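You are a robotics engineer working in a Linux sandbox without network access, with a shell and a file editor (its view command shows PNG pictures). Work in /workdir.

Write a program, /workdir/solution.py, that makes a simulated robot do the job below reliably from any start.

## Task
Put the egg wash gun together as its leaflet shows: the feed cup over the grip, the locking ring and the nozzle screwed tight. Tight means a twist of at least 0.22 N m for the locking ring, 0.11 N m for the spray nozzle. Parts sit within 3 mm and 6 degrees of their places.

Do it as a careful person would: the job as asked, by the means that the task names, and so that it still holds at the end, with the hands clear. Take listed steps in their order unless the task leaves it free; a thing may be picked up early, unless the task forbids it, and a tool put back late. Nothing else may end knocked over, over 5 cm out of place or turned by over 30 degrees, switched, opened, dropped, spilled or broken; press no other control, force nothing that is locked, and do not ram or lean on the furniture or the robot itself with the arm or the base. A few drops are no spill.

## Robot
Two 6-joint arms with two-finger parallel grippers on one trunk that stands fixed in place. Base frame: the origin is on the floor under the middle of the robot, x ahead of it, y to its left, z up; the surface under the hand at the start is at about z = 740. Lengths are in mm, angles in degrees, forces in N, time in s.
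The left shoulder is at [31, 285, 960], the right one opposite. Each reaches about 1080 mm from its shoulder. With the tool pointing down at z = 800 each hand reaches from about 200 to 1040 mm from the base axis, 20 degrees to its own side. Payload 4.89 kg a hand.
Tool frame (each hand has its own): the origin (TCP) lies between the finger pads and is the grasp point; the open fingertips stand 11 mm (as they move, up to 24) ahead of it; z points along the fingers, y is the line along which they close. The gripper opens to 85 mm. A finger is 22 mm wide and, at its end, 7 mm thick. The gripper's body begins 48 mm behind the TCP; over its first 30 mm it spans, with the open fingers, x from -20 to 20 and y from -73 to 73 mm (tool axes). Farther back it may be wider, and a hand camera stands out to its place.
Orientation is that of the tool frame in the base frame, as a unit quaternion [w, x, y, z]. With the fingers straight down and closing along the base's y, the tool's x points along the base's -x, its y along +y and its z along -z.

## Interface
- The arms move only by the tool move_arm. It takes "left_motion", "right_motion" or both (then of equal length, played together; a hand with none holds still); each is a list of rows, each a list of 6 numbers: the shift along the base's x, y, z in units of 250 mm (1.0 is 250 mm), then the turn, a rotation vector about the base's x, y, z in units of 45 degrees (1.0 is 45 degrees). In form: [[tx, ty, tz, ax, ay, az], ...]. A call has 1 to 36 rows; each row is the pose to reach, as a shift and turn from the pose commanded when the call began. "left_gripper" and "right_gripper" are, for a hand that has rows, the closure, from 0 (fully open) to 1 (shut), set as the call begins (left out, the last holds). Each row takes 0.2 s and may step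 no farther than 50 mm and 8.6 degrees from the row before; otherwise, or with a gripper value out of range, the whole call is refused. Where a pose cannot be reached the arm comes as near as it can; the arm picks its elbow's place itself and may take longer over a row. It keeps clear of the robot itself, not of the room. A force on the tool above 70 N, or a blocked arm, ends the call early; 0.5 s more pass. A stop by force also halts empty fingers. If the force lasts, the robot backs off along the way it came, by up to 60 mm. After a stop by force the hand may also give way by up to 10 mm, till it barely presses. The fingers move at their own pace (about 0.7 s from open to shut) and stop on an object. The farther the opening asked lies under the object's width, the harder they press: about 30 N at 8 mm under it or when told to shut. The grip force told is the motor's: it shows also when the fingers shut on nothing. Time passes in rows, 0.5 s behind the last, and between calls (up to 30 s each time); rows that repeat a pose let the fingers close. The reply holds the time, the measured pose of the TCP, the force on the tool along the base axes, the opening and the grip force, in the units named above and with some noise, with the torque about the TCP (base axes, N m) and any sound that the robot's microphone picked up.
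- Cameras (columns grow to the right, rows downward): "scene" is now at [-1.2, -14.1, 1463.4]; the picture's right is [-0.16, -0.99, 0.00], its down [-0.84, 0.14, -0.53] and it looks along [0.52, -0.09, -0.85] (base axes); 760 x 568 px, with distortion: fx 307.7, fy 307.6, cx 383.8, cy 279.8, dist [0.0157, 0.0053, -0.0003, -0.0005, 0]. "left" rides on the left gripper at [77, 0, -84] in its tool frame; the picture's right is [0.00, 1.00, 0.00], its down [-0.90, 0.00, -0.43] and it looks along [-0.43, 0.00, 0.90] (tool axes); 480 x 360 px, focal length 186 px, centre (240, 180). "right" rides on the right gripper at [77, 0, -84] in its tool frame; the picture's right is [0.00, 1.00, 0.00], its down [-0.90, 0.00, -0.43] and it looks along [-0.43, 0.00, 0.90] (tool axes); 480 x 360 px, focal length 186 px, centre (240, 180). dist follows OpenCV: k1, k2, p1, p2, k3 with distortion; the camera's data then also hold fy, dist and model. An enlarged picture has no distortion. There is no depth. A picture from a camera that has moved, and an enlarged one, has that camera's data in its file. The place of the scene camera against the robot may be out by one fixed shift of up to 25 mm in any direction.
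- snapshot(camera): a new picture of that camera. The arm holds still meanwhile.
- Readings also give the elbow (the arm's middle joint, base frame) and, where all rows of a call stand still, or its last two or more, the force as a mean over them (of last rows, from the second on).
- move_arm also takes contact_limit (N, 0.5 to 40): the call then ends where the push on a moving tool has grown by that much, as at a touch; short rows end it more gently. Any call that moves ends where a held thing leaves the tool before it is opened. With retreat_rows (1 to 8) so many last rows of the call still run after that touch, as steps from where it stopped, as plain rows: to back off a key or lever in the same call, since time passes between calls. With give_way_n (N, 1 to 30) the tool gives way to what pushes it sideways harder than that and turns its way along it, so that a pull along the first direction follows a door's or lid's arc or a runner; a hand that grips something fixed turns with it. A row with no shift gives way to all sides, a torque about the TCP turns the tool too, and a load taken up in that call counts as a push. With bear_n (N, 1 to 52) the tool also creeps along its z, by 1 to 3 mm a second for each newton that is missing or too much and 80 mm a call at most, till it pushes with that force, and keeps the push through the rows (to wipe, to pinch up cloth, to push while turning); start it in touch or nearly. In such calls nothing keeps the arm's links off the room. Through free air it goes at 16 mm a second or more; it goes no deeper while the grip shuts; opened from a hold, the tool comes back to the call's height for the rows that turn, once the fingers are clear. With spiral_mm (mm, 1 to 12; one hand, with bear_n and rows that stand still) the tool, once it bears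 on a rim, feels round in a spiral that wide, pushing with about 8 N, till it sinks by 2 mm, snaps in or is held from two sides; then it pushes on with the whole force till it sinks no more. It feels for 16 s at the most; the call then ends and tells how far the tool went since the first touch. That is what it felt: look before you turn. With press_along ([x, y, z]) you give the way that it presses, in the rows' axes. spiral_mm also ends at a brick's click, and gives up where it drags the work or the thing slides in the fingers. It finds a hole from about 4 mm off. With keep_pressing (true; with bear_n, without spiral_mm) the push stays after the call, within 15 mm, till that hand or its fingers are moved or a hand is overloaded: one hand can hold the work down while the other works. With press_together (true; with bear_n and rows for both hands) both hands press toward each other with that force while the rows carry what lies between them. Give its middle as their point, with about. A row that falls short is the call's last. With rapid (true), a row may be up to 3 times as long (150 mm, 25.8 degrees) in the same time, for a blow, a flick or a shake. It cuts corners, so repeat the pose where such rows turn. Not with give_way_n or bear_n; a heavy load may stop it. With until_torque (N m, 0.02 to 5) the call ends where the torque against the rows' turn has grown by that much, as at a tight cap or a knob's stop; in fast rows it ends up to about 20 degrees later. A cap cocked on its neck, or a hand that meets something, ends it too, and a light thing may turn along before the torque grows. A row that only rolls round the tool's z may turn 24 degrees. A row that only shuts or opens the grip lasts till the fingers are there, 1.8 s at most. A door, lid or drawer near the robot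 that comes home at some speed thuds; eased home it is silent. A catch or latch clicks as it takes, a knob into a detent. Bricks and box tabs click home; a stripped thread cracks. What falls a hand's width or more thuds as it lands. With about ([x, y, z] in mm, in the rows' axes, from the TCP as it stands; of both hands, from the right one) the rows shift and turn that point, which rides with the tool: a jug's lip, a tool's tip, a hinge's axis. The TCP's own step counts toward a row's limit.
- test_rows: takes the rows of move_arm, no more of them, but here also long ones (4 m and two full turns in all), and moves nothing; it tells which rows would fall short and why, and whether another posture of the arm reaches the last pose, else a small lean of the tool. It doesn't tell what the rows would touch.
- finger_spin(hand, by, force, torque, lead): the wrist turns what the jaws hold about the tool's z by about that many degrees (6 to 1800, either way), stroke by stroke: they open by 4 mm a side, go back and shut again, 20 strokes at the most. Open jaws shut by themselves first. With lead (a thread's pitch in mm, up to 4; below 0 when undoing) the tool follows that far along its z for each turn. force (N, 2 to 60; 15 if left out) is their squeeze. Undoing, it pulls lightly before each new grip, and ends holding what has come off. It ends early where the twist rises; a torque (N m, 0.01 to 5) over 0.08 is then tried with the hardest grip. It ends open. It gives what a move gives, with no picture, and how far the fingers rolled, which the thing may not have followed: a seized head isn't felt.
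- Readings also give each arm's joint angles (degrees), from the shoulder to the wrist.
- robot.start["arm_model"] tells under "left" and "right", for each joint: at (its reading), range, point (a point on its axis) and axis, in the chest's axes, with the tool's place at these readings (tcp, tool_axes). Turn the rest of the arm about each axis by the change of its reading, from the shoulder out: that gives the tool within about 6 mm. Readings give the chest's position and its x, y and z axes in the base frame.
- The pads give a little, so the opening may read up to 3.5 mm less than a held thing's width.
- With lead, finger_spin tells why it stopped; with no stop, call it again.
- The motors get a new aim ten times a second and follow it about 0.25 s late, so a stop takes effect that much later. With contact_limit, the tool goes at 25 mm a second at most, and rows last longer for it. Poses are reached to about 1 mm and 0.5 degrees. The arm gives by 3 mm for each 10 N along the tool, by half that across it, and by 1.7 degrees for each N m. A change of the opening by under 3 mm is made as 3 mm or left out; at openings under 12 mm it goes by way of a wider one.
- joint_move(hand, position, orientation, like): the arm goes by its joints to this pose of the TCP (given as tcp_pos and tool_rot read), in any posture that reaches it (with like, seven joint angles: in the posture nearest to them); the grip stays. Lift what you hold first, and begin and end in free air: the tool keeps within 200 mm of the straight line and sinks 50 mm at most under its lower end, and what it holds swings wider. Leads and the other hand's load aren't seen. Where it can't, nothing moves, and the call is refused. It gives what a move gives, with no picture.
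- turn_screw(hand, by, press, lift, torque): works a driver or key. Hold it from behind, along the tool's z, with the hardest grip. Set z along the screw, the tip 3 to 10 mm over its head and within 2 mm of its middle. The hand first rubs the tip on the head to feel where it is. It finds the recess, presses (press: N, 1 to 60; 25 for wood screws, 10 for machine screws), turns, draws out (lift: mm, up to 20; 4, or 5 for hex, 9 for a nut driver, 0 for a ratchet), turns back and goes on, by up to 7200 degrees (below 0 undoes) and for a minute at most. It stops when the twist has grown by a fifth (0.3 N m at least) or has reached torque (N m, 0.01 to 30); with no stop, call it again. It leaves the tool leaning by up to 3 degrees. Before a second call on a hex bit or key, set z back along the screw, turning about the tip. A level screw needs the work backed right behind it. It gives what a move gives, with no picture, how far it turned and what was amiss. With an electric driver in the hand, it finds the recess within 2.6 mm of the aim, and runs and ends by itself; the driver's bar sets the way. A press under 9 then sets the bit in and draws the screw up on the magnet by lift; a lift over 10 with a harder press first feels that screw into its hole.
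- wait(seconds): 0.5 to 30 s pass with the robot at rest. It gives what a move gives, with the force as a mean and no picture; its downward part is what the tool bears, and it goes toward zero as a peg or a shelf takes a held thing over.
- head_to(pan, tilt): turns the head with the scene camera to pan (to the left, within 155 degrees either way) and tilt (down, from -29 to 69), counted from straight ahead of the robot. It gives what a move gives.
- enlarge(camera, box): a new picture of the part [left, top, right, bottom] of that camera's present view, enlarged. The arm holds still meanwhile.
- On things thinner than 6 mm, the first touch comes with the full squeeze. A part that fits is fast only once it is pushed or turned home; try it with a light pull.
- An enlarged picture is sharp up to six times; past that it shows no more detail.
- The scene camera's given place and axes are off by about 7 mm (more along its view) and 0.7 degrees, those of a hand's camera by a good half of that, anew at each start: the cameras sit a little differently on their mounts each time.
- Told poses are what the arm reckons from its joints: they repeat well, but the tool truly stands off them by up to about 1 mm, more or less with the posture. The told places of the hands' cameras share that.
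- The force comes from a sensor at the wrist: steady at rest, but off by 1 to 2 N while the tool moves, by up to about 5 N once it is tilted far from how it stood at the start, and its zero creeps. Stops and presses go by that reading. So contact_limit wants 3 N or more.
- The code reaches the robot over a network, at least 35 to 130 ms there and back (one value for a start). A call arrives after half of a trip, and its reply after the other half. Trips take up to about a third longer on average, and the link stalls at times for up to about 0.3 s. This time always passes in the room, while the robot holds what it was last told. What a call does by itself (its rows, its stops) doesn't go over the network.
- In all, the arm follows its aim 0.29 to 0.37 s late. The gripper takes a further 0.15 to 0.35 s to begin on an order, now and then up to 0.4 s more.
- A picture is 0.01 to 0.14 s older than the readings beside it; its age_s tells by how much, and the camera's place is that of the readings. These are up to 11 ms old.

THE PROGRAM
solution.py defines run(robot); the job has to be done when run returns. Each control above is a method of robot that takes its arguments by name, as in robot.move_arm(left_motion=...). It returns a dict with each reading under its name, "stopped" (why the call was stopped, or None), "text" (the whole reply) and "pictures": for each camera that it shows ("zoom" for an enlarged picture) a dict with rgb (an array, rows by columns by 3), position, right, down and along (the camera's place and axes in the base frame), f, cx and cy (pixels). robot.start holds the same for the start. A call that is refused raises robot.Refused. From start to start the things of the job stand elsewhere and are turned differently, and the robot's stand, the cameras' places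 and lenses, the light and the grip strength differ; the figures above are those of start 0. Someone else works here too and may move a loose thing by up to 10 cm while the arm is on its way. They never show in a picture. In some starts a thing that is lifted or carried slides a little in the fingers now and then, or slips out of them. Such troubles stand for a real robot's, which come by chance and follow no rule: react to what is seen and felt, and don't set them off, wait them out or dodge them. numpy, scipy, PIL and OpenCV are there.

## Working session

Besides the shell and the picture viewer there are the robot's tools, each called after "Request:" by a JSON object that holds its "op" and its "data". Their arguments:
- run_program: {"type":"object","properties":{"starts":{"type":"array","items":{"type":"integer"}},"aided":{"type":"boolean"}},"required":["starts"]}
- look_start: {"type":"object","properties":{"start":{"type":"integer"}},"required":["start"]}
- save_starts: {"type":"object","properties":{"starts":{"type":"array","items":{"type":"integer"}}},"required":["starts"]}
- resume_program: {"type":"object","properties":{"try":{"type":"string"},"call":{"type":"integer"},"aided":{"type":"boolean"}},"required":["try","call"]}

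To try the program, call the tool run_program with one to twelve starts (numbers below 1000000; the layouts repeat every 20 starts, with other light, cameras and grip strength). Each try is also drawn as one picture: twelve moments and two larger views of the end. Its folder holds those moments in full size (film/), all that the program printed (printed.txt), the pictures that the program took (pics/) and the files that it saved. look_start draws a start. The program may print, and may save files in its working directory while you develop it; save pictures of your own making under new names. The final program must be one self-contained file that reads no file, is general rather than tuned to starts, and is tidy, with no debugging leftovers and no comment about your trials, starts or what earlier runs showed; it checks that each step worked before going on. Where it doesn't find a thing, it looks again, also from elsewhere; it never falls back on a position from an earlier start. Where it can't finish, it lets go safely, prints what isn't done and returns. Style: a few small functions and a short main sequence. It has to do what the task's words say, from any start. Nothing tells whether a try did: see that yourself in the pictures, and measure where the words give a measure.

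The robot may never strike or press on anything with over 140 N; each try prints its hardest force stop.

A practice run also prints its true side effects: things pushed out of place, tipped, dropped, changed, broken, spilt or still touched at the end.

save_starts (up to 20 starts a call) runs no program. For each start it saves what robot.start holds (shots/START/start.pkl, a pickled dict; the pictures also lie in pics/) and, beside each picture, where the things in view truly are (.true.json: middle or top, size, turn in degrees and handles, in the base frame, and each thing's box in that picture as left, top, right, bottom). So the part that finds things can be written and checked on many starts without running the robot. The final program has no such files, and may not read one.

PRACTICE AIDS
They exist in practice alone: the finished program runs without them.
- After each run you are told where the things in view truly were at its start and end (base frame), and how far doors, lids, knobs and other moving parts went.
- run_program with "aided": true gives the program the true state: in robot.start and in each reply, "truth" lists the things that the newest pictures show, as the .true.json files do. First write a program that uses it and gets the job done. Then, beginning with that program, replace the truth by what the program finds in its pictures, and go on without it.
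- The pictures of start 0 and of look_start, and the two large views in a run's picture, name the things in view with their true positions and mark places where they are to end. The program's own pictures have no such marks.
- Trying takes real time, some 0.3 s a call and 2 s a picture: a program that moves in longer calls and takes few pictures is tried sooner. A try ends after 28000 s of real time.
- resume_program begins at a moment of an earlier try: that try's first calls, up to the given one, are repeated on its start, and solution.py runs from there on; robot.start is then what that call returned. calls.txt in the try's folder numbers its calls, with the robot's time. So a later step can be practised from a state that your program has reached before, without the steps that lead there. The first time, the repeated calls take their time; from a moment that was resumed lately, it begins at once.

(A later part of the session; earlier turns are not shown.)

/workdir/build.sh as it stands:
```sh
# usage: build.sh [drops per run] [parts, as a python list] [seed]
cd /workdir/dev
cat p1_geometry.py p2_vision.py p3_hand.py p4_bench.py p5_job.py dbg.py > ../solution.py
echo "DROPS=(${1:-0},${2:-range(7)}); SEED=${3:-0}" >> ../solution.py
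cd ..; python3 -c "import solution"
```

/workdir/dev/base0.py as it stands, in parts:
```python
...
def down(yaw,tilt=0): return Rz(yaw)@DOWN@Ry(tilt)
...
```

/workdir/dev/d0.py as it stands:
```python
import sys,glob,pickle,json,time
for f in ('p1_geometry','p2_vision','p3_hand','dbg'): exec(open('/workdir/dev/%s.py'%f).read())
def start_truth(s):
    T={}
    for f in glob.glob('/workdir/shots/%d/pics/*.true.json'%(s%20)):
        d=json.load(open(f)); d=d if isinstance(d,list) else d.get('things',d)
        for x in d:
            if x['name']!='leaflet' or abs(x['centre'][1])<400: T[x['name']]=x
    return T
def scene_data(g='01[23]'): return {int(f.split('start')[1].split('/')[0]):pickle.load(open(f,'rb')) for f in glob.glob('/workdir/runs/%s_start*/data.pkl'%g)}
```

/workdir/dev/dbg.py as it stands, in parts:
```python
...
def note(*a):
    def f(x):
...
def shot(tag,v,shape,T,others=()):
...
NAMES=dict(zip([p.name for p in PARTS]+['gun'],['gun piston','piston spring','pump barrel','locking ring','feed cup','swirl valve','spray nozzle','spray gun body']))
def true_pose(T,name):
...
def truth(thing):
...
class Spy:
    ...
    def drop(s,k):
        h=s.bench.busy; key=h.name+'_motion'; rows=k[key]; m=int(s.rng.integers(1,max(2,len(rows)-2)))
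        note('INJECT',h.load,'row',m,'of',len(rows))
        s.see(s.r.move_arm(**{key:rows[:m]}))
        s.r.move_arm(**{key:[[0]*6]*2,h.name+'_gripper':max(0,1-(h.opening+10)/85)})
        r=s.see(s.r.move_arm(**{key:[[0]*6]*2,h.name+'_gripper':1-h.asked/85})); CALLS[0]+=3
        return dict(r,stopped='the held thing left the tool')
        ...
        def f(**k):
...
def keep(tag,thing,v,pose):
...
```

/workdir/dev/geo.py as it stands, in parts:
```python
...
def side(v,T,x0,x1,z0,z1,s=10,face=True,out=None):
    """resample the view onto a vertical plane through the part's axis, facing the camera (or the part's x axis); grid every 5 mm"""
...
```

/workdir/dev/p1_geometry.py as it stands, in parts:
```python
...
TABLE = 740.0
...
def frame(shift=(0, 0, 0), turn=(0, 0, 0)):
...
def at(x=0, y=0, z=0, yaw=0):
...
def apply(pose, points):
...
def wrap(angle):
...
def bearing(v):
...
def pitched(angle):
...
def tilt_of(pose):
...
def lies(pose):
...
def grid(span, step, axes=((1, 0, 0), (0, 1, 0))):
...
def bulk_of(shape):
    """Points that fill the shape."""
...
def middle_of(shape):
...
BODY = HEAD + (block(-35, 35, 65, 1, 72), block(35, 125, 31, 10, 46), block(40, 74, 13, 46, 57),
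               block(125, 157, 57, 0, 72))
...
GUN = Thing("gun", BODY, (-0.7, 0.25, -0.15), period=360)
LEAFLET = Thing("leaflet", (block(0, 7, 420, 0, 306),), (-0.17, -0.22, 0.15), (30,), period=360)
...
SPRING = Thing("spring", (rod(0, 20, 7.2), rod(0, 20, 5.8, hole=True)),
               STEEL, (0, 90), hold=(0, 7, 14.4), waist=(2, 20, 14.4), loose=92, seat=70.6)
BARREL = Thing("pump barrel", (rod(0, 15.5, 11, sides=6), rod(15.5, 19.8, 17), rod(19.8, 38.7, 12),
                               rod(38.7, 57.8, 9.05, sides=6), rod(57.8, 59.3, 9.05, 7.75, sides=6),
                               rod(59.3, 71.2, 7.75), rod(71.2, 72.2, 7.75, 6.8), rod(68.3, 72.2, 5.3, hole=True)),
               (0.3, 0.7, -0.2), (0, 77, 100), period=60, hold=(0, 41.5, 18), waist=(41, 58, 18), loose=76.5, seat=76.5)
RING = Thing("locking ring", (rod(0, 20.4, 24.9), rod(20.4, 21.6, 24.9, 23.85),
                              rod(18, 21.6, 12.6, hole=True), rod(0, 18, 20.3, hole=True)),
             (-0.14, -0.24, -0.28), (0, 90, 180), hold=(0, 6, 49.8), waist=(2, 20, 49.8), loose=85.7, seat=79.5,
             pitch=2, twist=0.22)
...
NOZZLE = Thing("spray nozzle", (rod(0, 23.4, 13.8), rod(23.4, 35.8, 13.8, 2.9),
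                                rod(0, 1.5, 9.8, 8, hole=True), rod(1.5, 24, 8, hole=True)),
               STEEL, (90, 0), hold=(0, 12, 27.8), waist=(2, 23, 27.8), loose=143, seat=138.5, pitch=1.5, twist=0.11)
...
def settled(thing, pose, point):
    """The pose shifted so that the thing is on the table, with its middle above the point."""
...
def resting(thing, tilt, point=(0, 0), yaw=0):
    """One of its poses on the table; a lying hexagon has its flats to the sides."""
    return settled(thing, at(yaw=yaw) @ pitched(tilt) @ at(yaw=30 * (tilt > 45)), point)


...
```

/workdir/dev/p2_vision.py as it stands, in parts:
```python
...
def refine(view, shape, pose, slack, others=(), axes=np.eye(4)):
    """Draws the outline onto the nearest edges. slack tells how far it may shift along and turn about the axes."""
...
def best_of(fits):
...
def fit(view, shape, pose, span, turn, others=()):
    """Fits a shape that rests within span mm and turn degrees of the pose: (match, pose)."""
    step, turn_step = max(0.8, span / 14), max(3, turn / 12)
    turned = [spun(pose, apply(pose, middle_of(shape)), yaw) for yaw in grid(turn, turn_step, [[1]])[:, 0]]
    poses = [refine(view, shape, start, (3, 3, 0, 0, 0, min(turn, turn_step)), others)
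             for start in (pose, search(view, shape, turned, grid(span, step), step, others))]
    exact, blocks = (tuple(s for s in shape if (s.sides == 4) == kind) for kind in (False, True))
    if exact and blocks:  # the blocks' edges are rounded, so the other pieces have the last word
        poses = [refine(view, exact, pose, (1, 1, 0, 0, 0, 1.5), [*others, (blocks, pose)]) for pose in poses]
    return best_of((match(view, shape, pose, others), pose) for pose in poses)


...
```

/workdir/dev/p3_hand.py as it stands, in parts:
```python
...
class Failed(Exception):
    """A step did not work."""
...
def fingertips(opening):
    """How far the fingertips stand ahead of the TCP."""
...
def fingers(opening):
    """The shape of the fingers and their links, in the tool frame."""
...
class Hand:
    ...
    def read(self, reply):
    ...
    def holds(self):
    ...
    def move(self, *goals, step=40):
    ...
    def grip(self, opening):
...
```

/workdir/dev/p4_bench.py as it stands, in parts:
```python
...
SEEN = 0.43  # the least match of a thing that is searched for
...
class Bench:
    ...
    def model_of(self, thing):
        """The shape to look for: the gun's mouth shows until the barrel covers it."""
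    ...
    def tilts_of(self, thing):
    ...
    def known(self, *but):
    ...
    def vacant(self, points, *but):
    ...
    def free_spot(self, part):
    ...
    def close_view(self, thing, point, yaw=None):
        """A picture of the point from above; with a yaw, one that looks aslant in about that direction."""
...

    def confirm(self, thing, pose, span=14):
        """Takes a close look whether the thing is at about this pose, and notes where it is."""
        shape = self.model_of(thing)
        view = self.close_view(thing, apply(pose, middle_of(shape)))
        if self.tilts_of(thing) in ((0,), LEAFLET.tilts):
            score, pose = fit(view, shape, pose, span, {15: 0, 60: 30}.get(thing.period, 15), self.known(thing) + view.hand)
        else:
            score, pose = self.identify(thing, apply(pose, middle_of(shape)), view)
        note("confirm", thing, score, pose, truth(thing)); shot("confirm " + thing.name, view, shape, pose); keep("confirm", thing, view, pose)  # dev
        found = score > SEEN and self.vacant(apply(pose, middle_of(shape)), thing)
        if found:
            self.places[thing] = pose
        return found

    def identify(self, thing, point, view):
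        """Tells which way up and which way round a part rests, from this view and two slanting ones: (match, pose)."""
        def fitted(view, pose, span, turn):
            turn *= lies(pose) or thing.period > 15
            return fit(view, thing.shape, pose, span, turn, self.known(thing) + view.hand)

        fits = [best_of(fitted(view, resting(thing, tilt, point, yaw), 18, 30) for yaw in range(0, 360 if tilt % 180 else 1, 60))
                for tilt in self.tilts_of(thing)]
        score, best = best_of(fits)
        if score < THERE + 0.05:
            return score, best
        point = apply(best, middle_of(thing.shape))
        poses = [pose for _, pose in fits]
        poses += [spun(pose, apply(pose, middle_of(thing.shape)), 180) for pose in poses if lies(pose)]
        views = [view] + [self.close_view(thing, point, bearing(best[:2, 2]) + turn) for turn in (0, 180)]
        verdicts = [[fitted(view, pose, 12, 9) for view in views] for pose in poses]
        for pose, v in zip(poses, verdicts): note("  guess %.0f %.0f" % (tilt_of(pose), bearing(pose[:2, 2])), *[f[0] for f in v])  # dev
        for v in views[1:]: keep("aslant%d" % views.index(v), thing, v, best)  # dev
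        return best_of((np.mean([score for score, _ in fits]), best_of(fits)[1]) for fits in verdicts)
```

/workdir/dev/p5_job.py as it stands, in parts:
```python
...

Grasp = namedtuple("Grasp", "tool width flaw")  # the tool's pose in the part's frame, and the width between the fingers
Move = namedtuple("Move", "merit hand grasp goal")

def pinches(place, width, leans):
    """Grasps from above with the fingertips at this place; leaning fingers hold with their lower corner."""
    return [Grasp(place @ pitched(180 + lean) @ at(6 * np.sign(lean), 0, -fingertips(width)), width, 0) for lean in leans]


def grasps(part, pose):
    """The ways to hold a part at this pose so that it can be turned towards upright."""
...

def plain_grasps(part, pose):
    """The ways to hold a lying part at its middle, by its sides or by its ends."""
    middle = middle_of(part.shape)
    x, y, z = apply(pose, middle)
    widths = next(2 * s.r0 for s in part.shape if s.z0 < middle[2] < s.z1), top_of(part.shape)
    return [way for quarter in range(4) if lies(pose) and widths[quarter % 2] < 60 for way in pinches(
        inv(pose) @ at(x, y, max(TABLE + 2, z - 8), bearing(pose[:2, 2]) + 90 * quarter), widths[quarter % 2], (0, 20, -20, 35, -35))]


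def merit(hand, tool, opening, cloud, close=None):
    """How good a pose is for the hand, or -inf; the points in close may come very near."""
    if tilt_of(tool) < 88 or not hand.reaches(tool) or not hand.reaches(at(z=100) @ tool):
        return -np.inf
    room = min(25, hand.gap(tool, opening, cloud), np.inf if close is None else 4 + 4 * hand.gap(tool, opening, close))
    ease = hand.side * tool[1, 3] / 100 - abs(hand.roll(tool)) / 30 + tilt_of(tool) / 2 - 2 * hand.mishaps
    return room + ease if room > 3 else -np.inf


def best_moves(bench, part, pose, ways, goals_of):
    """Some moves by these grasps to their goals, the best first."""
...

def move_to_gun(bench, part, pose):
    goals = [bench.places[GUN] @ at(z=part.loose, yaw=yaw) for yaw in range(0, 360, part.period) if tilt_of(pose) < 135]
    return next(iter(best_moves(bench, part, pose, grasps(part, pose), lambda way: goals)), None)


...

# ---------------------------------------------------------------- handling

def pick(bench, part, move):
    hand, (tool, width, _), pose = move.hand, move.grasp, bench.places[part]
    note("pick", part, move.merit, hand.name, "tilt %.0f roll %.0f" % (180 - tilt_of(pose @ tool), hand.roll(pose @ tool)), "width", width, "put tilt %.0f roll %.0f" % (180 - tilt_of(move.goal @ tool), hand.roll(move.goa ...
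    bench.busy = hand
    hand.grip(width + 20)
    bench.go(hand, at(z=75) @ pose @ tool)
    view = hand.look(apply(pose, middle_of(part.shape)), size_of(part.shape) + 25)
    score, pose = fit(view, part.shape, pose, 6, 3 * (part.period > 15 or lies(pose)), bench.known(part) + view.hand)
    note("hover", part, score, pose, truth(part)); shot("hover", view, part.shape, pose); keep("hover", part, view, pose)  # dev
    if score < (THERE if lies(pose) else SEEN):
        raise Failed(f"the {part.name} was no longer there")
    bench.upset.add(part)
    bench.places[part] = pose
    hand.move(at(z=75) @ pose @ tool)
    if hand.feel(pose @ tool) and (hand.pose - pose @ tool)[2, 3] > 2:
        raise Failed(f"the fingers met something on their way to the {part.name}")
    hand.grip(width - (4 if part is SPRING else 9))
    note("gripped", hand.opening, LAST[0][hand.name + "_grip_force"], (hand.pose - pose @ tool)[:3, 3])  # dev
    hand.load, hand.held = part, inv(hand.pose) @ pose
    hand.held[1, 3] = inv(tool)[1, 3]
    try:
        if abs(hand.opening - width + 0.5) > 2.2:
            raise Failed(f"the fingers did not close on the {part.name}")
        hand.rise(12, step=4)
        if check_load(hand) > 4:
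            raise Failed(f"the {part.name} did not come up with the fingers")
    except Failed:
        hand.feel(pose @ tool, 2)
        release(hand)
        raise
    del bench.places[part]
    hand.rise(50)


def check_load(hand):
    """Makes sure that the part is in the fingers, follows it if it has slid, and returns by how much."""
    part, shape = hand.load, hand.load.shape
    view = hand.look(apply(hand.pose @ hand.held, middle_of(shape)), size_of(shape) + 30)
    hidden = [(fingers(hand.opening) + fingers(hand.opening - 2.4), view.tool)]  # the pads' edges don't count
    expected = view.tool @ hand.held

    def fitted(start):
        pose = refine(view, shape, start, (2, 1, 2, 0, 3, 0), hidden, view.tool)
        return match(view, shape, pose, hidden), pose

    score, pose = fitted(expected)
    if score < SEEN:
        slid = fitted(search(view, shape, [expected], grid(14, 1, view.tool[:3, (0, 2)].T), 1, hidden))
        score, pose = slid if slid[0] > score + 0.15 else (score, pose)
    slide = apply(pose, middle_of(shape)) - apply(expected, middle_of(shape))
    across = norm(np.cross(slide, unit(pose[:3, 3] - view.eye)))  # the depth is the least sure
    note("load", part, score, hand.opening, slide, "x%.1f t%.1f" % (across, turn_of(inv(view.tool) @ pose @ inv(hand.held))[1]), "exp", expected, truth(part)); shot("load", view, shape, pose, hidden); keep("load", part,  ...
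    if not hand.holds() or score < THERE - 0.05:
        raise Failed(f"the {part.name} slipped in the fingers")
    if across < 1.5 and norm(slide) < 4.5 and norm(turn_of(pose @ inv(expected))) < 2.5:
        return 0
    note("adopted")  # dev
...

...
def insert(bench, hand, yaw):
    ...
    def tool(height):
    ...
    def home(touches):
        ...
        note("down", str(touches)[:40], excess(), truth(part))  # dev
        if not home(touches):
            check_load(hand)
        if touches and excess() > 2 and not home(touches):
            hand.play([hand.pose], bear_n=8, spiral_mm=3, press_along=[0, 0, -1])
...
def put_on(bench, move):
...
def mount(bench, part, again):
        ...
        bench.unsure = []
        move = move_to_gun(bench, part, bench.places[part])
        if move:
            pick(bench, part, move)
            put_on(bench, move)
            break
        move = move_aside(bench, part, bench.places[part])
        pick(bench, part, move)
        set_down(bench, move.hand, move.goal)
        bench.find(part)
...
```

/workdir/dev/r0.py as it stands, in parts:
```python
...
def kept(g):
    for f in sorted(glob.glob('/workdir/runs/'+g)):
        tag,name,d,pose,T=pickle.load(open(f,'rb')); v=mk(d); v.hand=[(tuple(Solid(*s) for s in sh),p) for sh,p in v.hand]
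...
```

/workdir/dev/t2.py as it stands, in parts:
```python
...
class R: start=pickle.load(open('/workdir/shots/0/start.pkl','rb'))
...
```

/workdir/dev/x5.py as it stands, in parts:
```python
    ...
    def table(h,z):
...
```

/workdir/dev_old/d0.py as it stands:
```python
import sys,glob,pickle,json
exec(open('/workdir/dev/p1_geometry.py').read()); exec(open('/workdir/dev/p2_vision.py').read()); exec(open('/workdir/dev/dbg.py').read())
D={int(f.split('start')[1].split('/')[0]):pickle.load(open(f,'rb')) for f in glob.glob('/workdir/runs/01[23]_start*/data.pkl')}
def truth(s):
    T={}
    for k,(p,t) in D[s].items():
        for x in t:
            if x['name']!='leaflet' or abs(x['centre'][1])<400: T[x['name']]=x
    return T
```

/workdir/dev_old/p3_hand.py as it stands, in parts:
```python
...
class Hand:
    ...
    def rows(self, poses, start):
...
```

View /workdir/m.png

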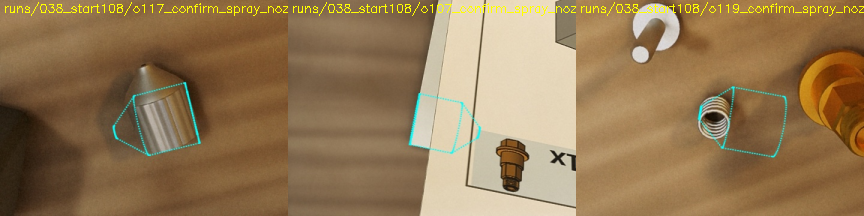

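```bash
cd /workdir/dev; cat > t4.py <<'E'
exec(open('r0.py').read())
import os
def resting(thing, tilt, point=(0, 0), yaw=0): return settled(thing, at(yaw=yaw) @ pitched(tilt), point)
for f1 in sorted(glob.glob('/workdir/runs/'+sys.argv[1]+'/k*_aslant1.pkl')):
    g=f1.split('runs/')[1]
    (f,thing,v,pose,T),=kept(g.replace('aslant1','confirm')); views=[v]+[next(kept(g.replace('aslant1','aslant%d'%i)))[2] for i in (1,2)]
    if len(sys.argv)>2 and sys.argv[2] not in thing.name: continue
    t=T[NAMES[thing.name]]; point=apply(pose,middle_of(thing.shape)); G=true_pose(T,'gun')
    def fitted(view,pose,span,turn): return fit(view,thing.shape,pose,span,turn*(lies(pose) or thing.period>15),[(BODY,G)]+view.hand)
    t0=time.time(); fits=[]; per=[]
    for view in views:
        new=[fitted(view,resting(thing,tilt,point,yaw),18,30) for tilt in (thing.tilts if len(sys.argv)>3 else thing.tilts[:1] if thing is NOZZLE else thing.tilts) for yaw in range(0,360 if tilt%180 else 1,60)]
        fits+=new; s,b=best_of(new); per.append('%.2f/%d/%d'%(s,tilt_of(b),bearing(b[:2,2])))
    top=sorted(fits,key=lambda x:-x[0])[:6]
    res=[(np.mean([fitted(view,p,4,3)[0] for view in views]),p) for _,p in top]
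    s,b=best_of(res)
    print(f[:18],thing.name[-6:],'off%.0f'%norm(apply(b,middle_of(thing.shape))[:2]-t['centre'][:2]),'t%d'%t['tilt'],per,'|',' '.join('%.2f/%d/%d'%(s,tilt_of(p),bearing(p[:2,2])) for s,p in sorted(res,key=lambda x:-x[0]) if p is b or norm(p[:3,2]-b[:3,2])>.3 ),'%ds'%(time.time()-t0),flush=True)
E
(python3 t4.py '038_start10[028]' > /tmp/a.txt &  python3 t4.py '03[78]_start[12][0346][179]*' > /tmp/b.txt; python3 t4.py '037*' >> /tmp/b.txt; wait) & sleep 560; cat /tmp/a.txt /tmp/b.txt | tr -d "'"
```

```text
038_start100/k109_ nozzle off1 t90 [0.62/89/-102, 0.64/89/-101, 0.61/89/-101] | 0.62/89/-101 0.41/89/77 0.31/89/170 0.28/89/78 21s
038_start100/k222_ barrel off2 t0 [0.57/0/0, 0.63/0/0, 0.66/0/0] | 0.62/0/0 0.23/100/-179 0.21/100/2 0.18/77/90 50s
038_start100/k289_ barrel off2 t101 [0.57/100/-72, 0.59/100/-72, 0.62/100/-72] | 0.60/100/-72 0.30/77/107 0.29/77/-74 0.29/77/-81 50s
038_start100/k316_ barrel off1 t101 [0.53/100/-75, 0.59/100/-75, 0.64/100/-75] | 0.59/100/-75 0.27/77/108 0.26/77/-75 0.25/100/104 48s
038_start100/k347_ barrel off1 t101 [0.53/100/-72, 0.54/100/-72, 0.60/100/-72] | 0.56/100/-72 0.29/77/-74 0.26/100/105 0.26/77/106 44s
038_start100/k374_ barrel off1 t101 [0.54/100/-72, 0.50/100/-72, 0.55/100/-72] | 0.53/100/-72 0.27/77/-74 0.26/77/105 0.25/100/101 43s
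038_start102/k114_ nozzle off1 t90 [0.51/89/159, 0.62/89/161, 0.52/89/158] | 0.55/89/158 0.37/89/67 0.34/89/-18 0.32/89/70 16s
038_start102/k177_ piston off2 t0 [0.73/0/0, 0.66/0/0, 0.73/0/0] | 0.71/0/0 0.31/97/2 0.29/97/-5 0.29/97/178 11s
038_start102/k367_  valve off2 t90 [0.60/89/-129, 0.73/89/-129, 0.65/89/-129] | 0.66/89/-129 0.45/89/50 0.44/0/0 0.42/89/-40 10s
038_start102/k458_ nozzle off1 t90 [0.43/89/50, 0.39/89/-44, 0.57/89/142] | 0.53/89/142 0.36/89/-35 0.36/89/-37 0.32/89/50 0.26/89/-44 16s
038_start102/k493_ nozzle off356 t90 [0.45/89/-89, 0.34/89/-179, 0.34/89/0] | 0.26/89/0 0.23/89/-179 0.22/89/89 0.22/89/89 0.22/89/-90 0.22/89/-89 16s
038_start102/k564_ nozzle off1 t90 [0.42/89/53, 0.38/89/-46, 0.60/89/143] | 0.51/89/143 0.32/89/53 0.30/89/-35 0.27/89/-46 17s
038_start102/k575_ nozzle off1 t90 [0.43/89/49, 0.63/89/143, 0.50/89/142] | 0.55/89/145 0.36/89/-129 0.33/89/-35 0.31/89/52 15s
038_start108/k107_ nozzle off487 t90 [0.44/89/78, 0.29/89/-12, 0.38/89/175] | 0.25/89/89 0.25/89/-12 0.25/89/-100 0.23/89/-12 0.22/89/175 17s
038_start108/k117_ nozzle off1 t90 [0.44/89/-175, 0.46/89/-175, 0.58/89/-176] | 0.50/89/-176 0.39/89/3 0.32/89/94 0.29/89/91 17s
038_start108/k137_ nozzle off271 t90 [0.47/89/90, 0.37/89/-2, 0.29/89/0] | 0.29/89/-2 0.27/89/90 0.27/89/90 0.26/89/-89 0.26/89/-89 0.24/89/-179 16s
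038_start108/k147_ nozzle off365 t90 [0.41/89/0, 0.28/89/90, 0.51/89/97] | 0.26/89/97 0.25/89/149 0.25/89/149 0.24/89/0 0.23/89/-91 0.22/89/-82 19s
038_start108/k167_ nozzle off145 t90 [0.59/89/146, 0.24/89/60, 0.00/89/0] | 0.49/89/156 0.30/89/-30 0.24/89/-27 0.21/89/60 13s
038_start108/k176_ nozzle off307 t90 [0.50/89/86, 0.48/89/1, 0.42/89/10] | 0.30/89/10 0.27/89/89 0.26/89/165 0.26/89/86 0.25/89/-179 22s
038_start108/k294_ barrel off0 t101 [0.59/100/-97, 0.61/100/-97, 0.57/100/-98] | 0.59/100/-97 0.26/77/-97 58s
038_start101/k111_ nozzle off1 t90 [0.51/89/22, 0.58/89/23, 0.65/89/22] | 0.58/89/23 0.36/89/108 0.30/89/-65 20s
038_start101/k223_ barrel off0 t101 [0.63/100/-28, 0.62/100/-28, 0.66/100/-28] | 0.63/100/-28 55s
038_start101/k254_ barrel off0 t101 [0.65/100/-28, 0.66/100/-27, 0.67/100/-27] | 0.66/100/-27 52s
038_start101/k285_ barrel off0 t101 [0.52/100/-30, 0.53/100/-30, 0.58/100/-30] | 0.54/100/-30 50s
038_start101/k312_ barrel off1 t100 [0.50/100/0, 0.46/100/0, 0.56/100/0] | 0.51/100/0 0.25/77/2 0.23/100/88 0.23/100/88 44s
038_start101/k342_ barrel off1 t100 [0.52/100/0, 0.46/100/0, 0.56/100/0] | 0.51/100/0 0.26/77/2 0.24/100/89 0.24/100/88 42s
038_start101/k432_ g ring off1 t0 [0.81/0/0, 0.79/0/0, 0.81/0/0] | 0.80/0/0 0.48/180/0 0.48/180/0 0.48/180/0 22s
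038_start101/k573_ nozzle off9 t0 [0.39/89/79, 0.35/89/3, 0.39/89/-82] | 0.32/89/-177 0.32/89/2 0.30/89/-82 0.30/89/79 0.29/89/3 17s
038_start107/k114_ nozzle off0 t90 [0.60/89/61, 0.59/89/61, 0.62/89/59] | 0.61/89/61 0.42/89/-117 0.35/89/150 0.31/89/-31 17s
038_start107/k175_ piston off1 t0 [0.79/0/0, 0.73/0/0, 0.75/0/0] | 0.76/0/0 0.28/97/-2 0.24/97/-178 0.23/97/2 13s
038_start107/k358_  valve off2 t90 [0.48/89/-46, 0.63/89/-47, 0.59/89/-47] | 0.57/89/-47 0.44/180/0 0.44/89/-139 0.43/180/0 8s
038_start107/k373_  valve off1 t90 [0.47/89/-46, 0.65/89/-47, 0.61/89/-47] | 0.58/89/-47 0.44/89/-138 0.41/180/0 0.41/180/0 0.40/89/132 8s
038_start107/k388_  valve off2 t90 [0.49/89/-46, 0.65/89/-47, 0.62/89/-47] | 0.59/89/-47 0.44/89/-138 0.43/180/0 0.43/0/0 8s
038_start107/k403_  valve off1 t90 [0.49/89/-46, 0.64/89/-47, 0.59/89/-47] | 0.57/89/-47 0.44/89/-138 0.44/180/0 0.44/180/0 9s
038_start107/k419_  valve off2 t90 [0.48/89/-49, 0.47/89/-42, 0.56/89/-47] | 0.50/89/-49 0.36/89/133 0.31/0/0 0.30/89/79 9s
038_start107/k465_  valve off1 t90 [0.49/89/-46, 0.64/89/-47, 0.59/89/-47] | 0.58/89/-47 0.45/89/-138 0.43/180/0 0.42/89/41 10s
038_start109/k111_ nozzle off0 t90 [0.53/89/-142, 0.64/89/-142, 0.55/89/-143] | 0.58/89/-143 0.38/89/37 0.30/89/124 17s
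038_start109/k170_ piston off0 t0 [0.76/0/0, 0.66/0/0, 0.77/0/0] | 0.73/0/0 0.27/97/0 0.25/97/179 0.22/97/0 13s
038_start109/k253_ spring off1 t0 [0.76/0/0, 0.73/0/0, 0.72/0/0] | 0.74/0/0 0.41/89/-1 0.39/89/92 0.39/89/-87 11s
038_start109/k402_ nozzle off0 t90 [0.56/89/-114, 0.64/89/-113, 0.60/89/-113] | 0.61/89/-113 0.41/89/66 0.34/89/158 0.31/89/-20 24s
037_start23/k112_c nozzle off2 t90 [0.45/89/82, 0.59/89/84, 0.58/89/82] | 0.57/89/85 0.35/89/-5 23s
037_start24/k106_c nozzle off1 t90 [0.44/89/16, 0.58/89/17, 0.62/89/16] | 0.55/89/16 0.37/89/-163 0.33/89/-71 0.33/89/-71 20s
037_start26/k108_c nozzle off0 t90 [0.54/89/-122, 0.65/89/-121, 0.57/89/-124] | 0.59/89/-122 0.38/89/58 0.36/89/143 0.32/89/-31 20s
```

```bash
cd /workdir/dev; python3 - <<'E'
def sub(f,a,b):
    s=open(f).read(); assert s.count(a)==1,(f,a,s.count(a)); open(f,'w').write(s.replace(a,b))
sub('p1_geometry.py','''    """One of its poses on the table; a lying hexagon has its flats to the sides."""
    return settled(thing, at(yaw=yaw) @ pitched(tilt) @ at(yaw=30 * (tilt > 45)), point)''','''    return settled(thing, at(yaw=yaw) @ pitched(tilt), point)''')
sub('p2_vision.py','max(3, turn / 12)','max(3, turn / 6)')
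s=open('p4_bench.py').read()
i=s.index('    def confirm(')
s=s[:i]+'''    def confirm(self, thing, pose, span=14):
        """Takes a close look whether the thing is at about this pose, and notes where it is."""
        shape = self.model_of(thing)
        if self.tilts_of(thing) in ((0,), LEAFLET.tilts):
            view = self.close_view(thing, apply(pose, middle_of(shape)))
            turn = {15: 0, 60: 30}.get(thing.period, 15)
            score, pose = fit(view, shape, pose, span, turn, self.known(thing) + view.hand)
            shot("confirm " + thing.name, view, shape, pose); keep("confirm", thing, view, pose)  # dev
        else:
            score, pose = self.identify(thing, pose)
        note("confirm", thing, score, pose, truth(thing))  # dev
        found = score > SEEN and self.vacant(apply(pose, middle_of(shape)), thing)
        if found:
            self.places[thing] = pose
        return found

    def identify(self, part, pose):
        """Tells from three views which way up and which way round a part rests near this pose: (match, pose)."""
        def fitted(view, pose, span, turn):
            turn *= lies(pose) or part.period > 15
            return fit(view, part.shape, pose, span, turn, self.known(part) + view.hand)

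        views, fits = [], []
        for turn in (None, 0, 180):
            point = apply(pose, middle_of(part.shape))
            views.append(self.close_view(part, point, None if turn is None else bearing(pose[:2, 2]) + turn))
            fits += [fitted(views[-1], resting(part, tilt, point, yaw), 18, 30) for tilt in self.tilts_of(part)
                     for yaw in range(0, 360 if tilt % 180 else part.period, 60)]
            pose = best_of(fits)[1]
        guesses = sorted(fits, key=lambda guess: -guess[0])[:8]
        verdicts = [[fitted(view, pose, 4, 3) for view in views] for _, pose in guesses]
        for v in verdicts: note("  guess %.0f %.0f" % (tilt_of(v[0][1]), bearing(v[0][1][:2, 2])), *[f[0] for f in v])  # dev
        for v in views: keep("id%d" % views.index(v), part, v, pose); shot("id%d" % views.index(v), v, part.shape, pose)  # dev
        return best_of((np.mean([score for score, _ in verdict]), best_of(verdict)[1]) for verdict in verdicts)
'''
open('p4_bench.py','w').write(s)
f='p5_job.py'
sub(f,'''Grasp = namedtuple("Grasp", "tool width flaw")  # the tool's pose in the part's frame, and the width between the fingers
''','''Grasp = namedtuple("Grasp", [
    "tool",  # the tool's pose in the part's frame
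    "width",  # between the fingers
    "flaw",
    "askew",  # whether the part may turn as the fingers close
], defaults=(0, False))
''')
sub(f,'''    return [Grasp(place @ pitched(180 + lean) @ at(6 * np.sign(lean), 0, -fingertips(width)), width, 0) for lean in leans]''',
'''    return [Grasp(place @ pitched(180 + lean) @ at(6 * np.sign(lean), 0, -fingertips(width)), width) for lean in leans]''')
s=open(f).read()
i,j=s.index('def plain_grasps'),s.index('def merit')
s=s[:i]+'''def plain_grasps(part, pose):
    """The ways to hold a lying part at its middle, from any side."""
    (x, y, z), ways = apply(pose, middle_of(part.shape)), []
    for yaw in range(0, 360, 15) if lies(pose) else ():
        place = inv(pose) @ at(x, y, max(TABLE + 2, z - 8), bearing(pose[:2, 2]) + yaw)
        points = np.abs(apply(inv(place), bulk_of(part.shape)))
        width = 2 * points[points[:, 0] < 11, 1].max()
        ways += [way._replace(flaw=abs(wrap(4 * yaw)) / 15, askew=yaw % 90 > 0)
                 for way in pinches(place, width, (0, 20, -20, 35, -35)) if width < 60]
    return ways


'''+s[j:]
i,j=s.index('def move_to_gun'),s.index('# ---------------------------------------------------------------- handling')
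s=s[:i]+'''def turns_needed(part, pose):
    """How far a part must be turned on the table first: if it is upside down, or its hexagon's flats are unsure."""
    return 90 if tilt_of(pose) > 135 else tilt_of(pose) if lies(pose) and part in (BARREL, RING) else 0


def move_to_gun(bench, part, pose):
    goals = [bench.places[GUN] @ at(z=part.loose, yaw=yaw) for yaw in range(0, 360, part.period)]
    moves = [] if turns_needed(part, pose) else best_moves(bench, part, pose, grasps(part, pose), lambda way: goals)
    return moves[0] if moves else None


def move_aside(bench, part, pose):
    """A move to a free spot of the table, that turns the part further upright or lets it be taken to the gun."""
    spot = bench.free_spot(part)
    for gain in sorted({turns_needed(part, pose), 0}, reverse=True):
        def goals_of(way):
            poses = [frame(turn=angle * (pose @ way.tool)[:3, 1]) @ pose for angle in {gain, -gain}]
            return [settled(part, at(yaw=yaw) @ turned, spot) for turned in poses for yaw in range(0, 360, 30)
                    if abs(tilt_of(pose) - tilt_of(turned) - gain) < 2]

        moves = best_moves(bench, part, pose, grasps(part, pose) + plain_grasps(part, pose), goals_of)
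        if moves:
            return next((move for move in moves[:40] if move_to_gun(bench, part, move.goal)), moves[0])
    raise Failed(f"no hand can take the {part.name}")


'''+s[j:]
open(f,'w').write(s)
sub(f,"hand, (tool, width, _), pose =","hand, (tool, width, _, askew), pose =")
sub(f,'''    hand.grip(width - (4 if part is SPRING else 9))
''','''    hand.grip((part.hold[2] if askew else width) - (4 if part is SPRING else 9))
''')
sub(f,'''        if abs(hand.opening - width + 0.5) > 2.2:
''','''        if not (hand.holds() if askew else -2.7 < hand.opening - width < (3.3 if lies(pose) else 1.7)):
''')
sub(f,"        if check_load(hand) > 4:","        if not askew and check_load(hand) > 4:")
sub(f,'''def check_load(hand):
    """Makes sure that the part is in the fingers, follows it if it has slid, and returns by how much."""
''','''def check_load(hand, around=()):
    """Makes sure that the part is in the fingers, follows it if it has slid, and returns by how much.

    With the things that are now around it given, it can only have slid up or down.
    """
''')
sub(f,'''    hidden = [(fingers(hand.opening) + fingers(hand.opening - 2.4), view.tool)]  # the pads' edges don't count
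    expected = view.tool @ hand.held
''','''    hidden = [(fingers(hand.opening) + fingers(hand.opening - 2.4), view.tool), *around]  # the pads' edges don't count
    expected, axes = view.tool @ hand.held, at(yaw=bearing(view.tool[:2, 1]) - 90)
''')
sub(f,"refine(view, shape, start, (2, 1, 2, 0, 3, 0), hidden, view.tool)","refine(view, shape, start, (0, 0, 2, 0, 0, 0) if around else (2, 1, 2, 0, 3, 0), hidden, axes)")
sub(f,"grid(14, 1, view.tool[:3, (0, 2)].T), 1, hidden))","grid(14, 1, axes[:3, (2,) if around else (0, 2)].T), 1, hidden))")
sub(f,'''        if not home(touches):
            check_load(hand)
''','''        if not home(touches):
            check_load(hand, bench.known())
''')
E
cat t2.py; grep -n "def refine" -A10 p2_vision.py | grep pivot
```

```text
exec(open('/workdir/dev/d0.py').read())
for f in ('p4_bench','p5_job'): exec(open('/workdir/dev/%s.py'%f).read())
class R: start=pickle.load(open('/workdir/shots/0/start.pkl','rb'))
D=scene_data()
def bench_of(s):
    T=start_truth(s); T.update({t['name']:t for k in D[s] for t in D[s][k][1] if t['name']=='leaflet' and abs(t['centre'][1])<400})
    b=Bench(R); b.places={t:true_pose(T,t.name) for t in (GUN,LEAFLET)+PARTS if t is not LEAFLET or 'leaflet' in T}
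    middles = [apply(pose, middle_of(shape))[:2] for shape, pose in b.known(LEAFLET)]
    b.spots = [share * a + (1 - share) * c for a, c in permutations(middles, 2) for share in (0.5, 0.8)]
    return b
def plan(b,p):
    o=''
    for k in range(4):
        P=b.places[p]; m=move_to_gun(b,p,P)
        if m: return o+'%s%.0f/%.0f'%(m.hand.name[0],180-tilt_of(P@m.grasp.tool),180-tilt_of(m.goal@m.grasp.tool))
        try: m=move_aside(b,p,P)
        except Failed: return o+'NONE'
        o+='aside(w%.0f t%.0f/%.0f) '%(m.grasp.width,180-tilt_of(P@m.grasp.tool),180-tilt_of(m.goal@m.grasp.tool)); b.places[p]=m.goal
    return o+'NONE'
if sys.argv[1]=='nominal':
  for s in range(20):
    b=bench_of(s); out=[]; t0=time.time()
    for p in PARTS:
        out.append(plan(b,p)); del b.places[p]; b.built[p]=p.seat
    print(s,' '.join(out),'%.0fs'%(time.time()-t0),flush=True)
else:
  rng=np.random.default_rng(int(sys.argv[1]))
  for p in PARTS:
   for tilt in p.tilts:
    out=[]; t0=time.time()
    for n in range(int(sys.argv[2])):
        b=bench_of(rng.integers(20))
        for q in PARTS[:PARTS.index(p)]: del b.places[q]; b.built[q]=q.seat
        del b.places[p]
        while True:
            P=resting(p,tilt,b.places[GUN][:2,3]+rng.uniform(-130,130,2),rng.uniform(0,360))
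            pts=apply(P,bulk_of(p.shape))
            if b.vacant(pts): break
        d=min(distance(sh,apply(inv(Q),pts)).min() for sh,Q in b.known())
        b.places[p]=P; r=plan(b,p); out.append('%.0f:%s'%(d,'NONE' if 'NONE' in r else 'a'*r.count('aside')+'ok'))
    print(p.name,tilt,' '.join(sorted(out,key=lambda o:int(o.split(':')[0]))),'%.0fs'%(time.time()-t0),flush=True)
100-    pivot = frame(pose[:3, 3] - axes[:3, 3]) @ axes
105-        return pivot @ frame(change[:3], change[3:]) @ inv(pivot) @ pose
```

```bash
cd /workdir/dev; (timeout 560 python3 t2.py nominal > /tmp/a.txt & timeout 560 python3 t2.py 1 8 > /tmp/b.txt; wait); cat /tmp/a.txt /tmp/b.txt | cut -c1-150
```

```text
0 l0/0 r0/0 r0/0 r0/0 r0/0 l0/0 l10/80 19s
1 l0/0 l0/0 l0/0 l0/0 r0/0 l0/0 l40/50 16s
2 r0/0 r0/0 l0/0 r0/0 r0/0 r0/0 l30/60 17s
3 r0/0 r0/0 r0/0 r0/0 r0/0 r0/0 r40/50 20s
4 l0/0 r0/0 l0/0 l0/0 r0/0 l0/0 l30/60 17s
5 l0/0 r0/0 l0/0 l0/0 r0/0 l0/0 l20/70 16s
6 r0/0 r0/0 l0/0 l0/0 r0/0 l0/0 r30/60 23s
7 l0/0 l0/0 r0/0 l0/0 r0/0 r0/0 r30/60 17s
8 l0/0 r0/0 l0/0 l0/0 r0/0 r0/0 aside(w36 t0/0) r30/60 20s
9 l0/0 l0/0 l0/0 r0/0 r0/0 l0/0 aside(w36 t0/0) l40/50 22s
10 l0/0 l0/0 l0/0 l0/0 r0/0 l0/0 aside(w36 t0/0) r10/80 15s
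11 l0/0 l0/0 l0/0 l0/0 r0/0 l0/0 aside(w36 t20/20) l0/90 14s
12 r0/0 l0/0 r0/0 l0/0 r0/0 r0/0 l20/70 11s
13 r0/0 l0/0 l0/0 l0/0 r0/0 l0/0 r30/60 12s
14 l0/0 l0/0 l0/0 l0/0 r0/0 r0/0 aside(w28 t0/0) l30/60 15s
15 l0/0 l0/0 l0/0 l0/0 r0/0 l0/0 l40/50 12s
16 l0/0 r0/0 l0/0 l0/0 r0/0 l0/0 l0/90 12s
17 l0/0 l0/0 l0/0 l0/0 l0/0 l0/0 l10/80 7s
18 l0/0 l0/0 l0/0 l0/0 r0/0 l0/0 l40/50 9s
19 l0/0 l0/0 l0/0 l0/0 l0/0 l0/0 l0/90 11s

038_start108/k388_ barrel off1 t101 ['0.57/100/-99', '0.58/100/-99', '0.59/100/-99'] | 0.58/100/-99 0.26/77/-99 91s
038_start108/k419_ barrel off1 t101 ['0.55/100/-97', '0.57/100/-97', '0.56/100/-97'] | 0.56/100/-97 0.27/77/-97 84s
piston 0 6:ok 17:ok 18:ok 34:ok 35:ok 42:ok 60:ok 63:ok 32s
piston 97 7:NONE 10:ok 12:aok 38:aok 43:ok 44:ok 47:ok 52:ok 23s
spring 0 5:ok 7:ok 8:ok 18:ok 22:ok 38:ok 55:ok 60:ok 29s
spring 90 13:NONE 14:aok 14:aok 17:ok 17:aok 23:aok 25:ok 47:ok 29s
pump barrel 0 7:ok 21:ok 22:ok 25:ok 50:ok 53:ok 73:ok 76:ok 17s
pump barrel 77 4:aaok 10:aok 14:aok 16:aaok 20:aaok 23:aok 32:aok 34:aaok 73s
pump barrel 100 10:aaok 15:aaok 20:aaaok 26:aok 37:aaok 39:aok 48:aok 70:aok 45s
locking ring 0 10:ok 11:ok 13:ok 15:ok 15:ok 15:ok 30:ok 32:ok 20s
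locking ring 90 8:aok 18:aaok 22:aaok 24:aaok 30:aok 35:aaok 39:aok 66:aok 69s
locking ring 180 11:aaok 18:aaok 29:aaok 36:aaok 37:aaok 42:aaok 50:aaok 65:aaok 87s
feed cup 0 10:ok 11:ok 11:NONE 12:ok 17:NONE 18:ok 27:ok 66:ok 1s
swirl valve 0 8:NONE 9:ok 17:ok 23:ok 24:ok 37:ok 44:ok 75:ok 17s
swirl valve 90 16:aok 16:ok 24:aok 39:ok 46:ok 55:aok 69:ok 72:ok 13s
swirl valve 180 10:NONE 13:aok 17:NONE 20:aok 35:aok 42:aok 44:aok 45:aok 31s
spray nozzle 90 8:aok 22:ok 54:aok 56:ok 61:ok 62:ok 63:ok 63:ok 12s
spray nozzle 0 7:ok 24:ok 27:ok 45:ok 47:ok 50:ok 53:ok 65:ok 17s
```

```bash
cd /workdir/dev; python3 - <<'E'
def sub(f,a,b):
    s=open(f).read(); assert s.count(a)==1,(f,a,s.count(a)); open(f,'w').write(s.replace(a,b))
f='p5_job.py'
s=open(f).read()
i,j=s.index('def move_to_gun'),s.index('# ---------------------------------------------------------------- handling')
s=s[:i]+'''def moves_aside(bench, part, pose, gain):
    """Moves to a free spot of the table, that bring the part's axis by this angle nearer to upright."""
    def goals_of(way):
        poses = [frame(turn=angle * (pose @ way.tool)[:3, 1]) @ pose for angle in {gain, -gain}]
        return [settled(part, at(yaw=yaw) @ turned, spot) for turned in poses for yaw in range(0, 360, 30)
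                if abs(tilt_of(pose) - tilt_of(turned) - gain) < 2]

    spot = bench.free_spot(part)
    return best_moves(bench, part, pose, grasps(part, pose) + plain_grasps(part, pose), goals_of)


def moves_on(bench, part, pose):
    """Moves to the gun. A part that is upside down, or whose flats are unsure, is first turned on the table."""
    if tilt_of(pose) > 135:
        return moves_aside(bench, part, pose, 90)
    if lies(pose) and part in (BARREL, RING):
        return moves_aside(bench, part, pose, tilt_of(pose))
    goals = [bench.places[GUN] @ at(z=part.loose, yaw=yaw) for yaw in range(0, 360, part.period)]
    return best_moves(bench, part, pose, grasps(part, pose), lambda way: goals)


def next_move(bench, part):
    """The best move towards the gun, or else one to a place from where there is such a move."""
    moves = moves_on(bench, part, bench.places[part])
    if moves:
        return moves[0]
    moves = moves_aside(bench, part, bench.places[part], 0)
    if not moves:
        raise Failed(f"no hand can take the {part.name}")
    return next((move for move in moves[:40] if moves_on(bench, part, move.goal)), moves[0])


'''+s[j:]
open(f,'w').write(s)
sub(f,'''        move = move_to_gun(bench, part, bench.places[part])
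        if move:
            pick(bench, part, move)
            put_on(bench, move)
            break
        move = move_aside(bench, part, bench.places[part])
        pick(bench, part, move)
''','''        move = next_move(bench, part)
        pick(bench, part, move)
        if move.goal[2, 3] > TABLE + 60:
            put_on(bench, move)
            break
''')
sub('t2.py','''        P=b.places[p]; m=move_to_gun(b,p,P)
        if m: return''','''        P=b.places[p]
        try: m=next_move(b,p)
        except Failed: return o+'NONE'
        if m.goal[2,3]>TABLE+60: return''')
sub('t2.py','''        try: m=move_aside(b,p,P)
        except Failed: return o+'NONE'
''','')
sub('dbg.py','''        s.r.move_arm(**{key:[[0]*6]*2,h.name+'_gripper':max(0,1-(h.opening+10)/85)})
''','''        R=lambda row: Rotation.from_rotvec(np.array(row[3:])*45,degrees=True)
        more=[[*np.subtract(q[:3],rows[m-1][:3]),*(R(q)*R(rows[m-1]).inv()).as_rotvec(True)/45] for q in rows[m:m+5]]
        s.r.move_arm(**{key:np.array(more).tolist(),h.name+'_gripper':max(0,1-(h.opening+6)/85)})
''')
E
cd ..; sh build.sh 2 "[0,1,2,3,4,5,6]" 1; cd dev; timeout 400 python3 t2.py 2 4 | cut -c1-150
```

```text
piston 0 15:ok 16:ok 40:ok 48:ok 8s
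piston 97 9:ok 16:aok 34:aok 36:ok 9s
spring 0 5:NONE 43:ok 48:ok 49:ok 8s
spring 90 24:aok 37:ok 63:ok 64:ok 6s
pump barrel 0 22:ok 34:ok 42:ok 69:ok 4s
pump barrel 77 11:aok 13:aaok 13:aok 14:aok 15s
pump barrel 100 14:aok 19:aok 35:aok 36:aok 10s
locking ring 0 7:ok 20:ok 26:ok 28:ok 7s
locking ring 90 21:aok 25:aok 55:aaok 59:aok 24s
locking ring 180 13:aaok 14:aaok 38:aaaok 40:aaok 44s
feed cup 0 5:ok 13:NONE 20:ok 44:ok 0s
swirl valve 0 8:ok 28:ok 49:ok 84:ok 10s
swirl valve 90 21:aok 26:ok 40:ok 55:aok 7s
swirl valve 180 18:aok 36:aok 65:aok 68:aok 19s
spray nozzle 90 6:NONE 14:aok 54:ok 67:ok 7s
spray nozzle 0 36:ok 39:ok 56:ok 68:ok 9s
```

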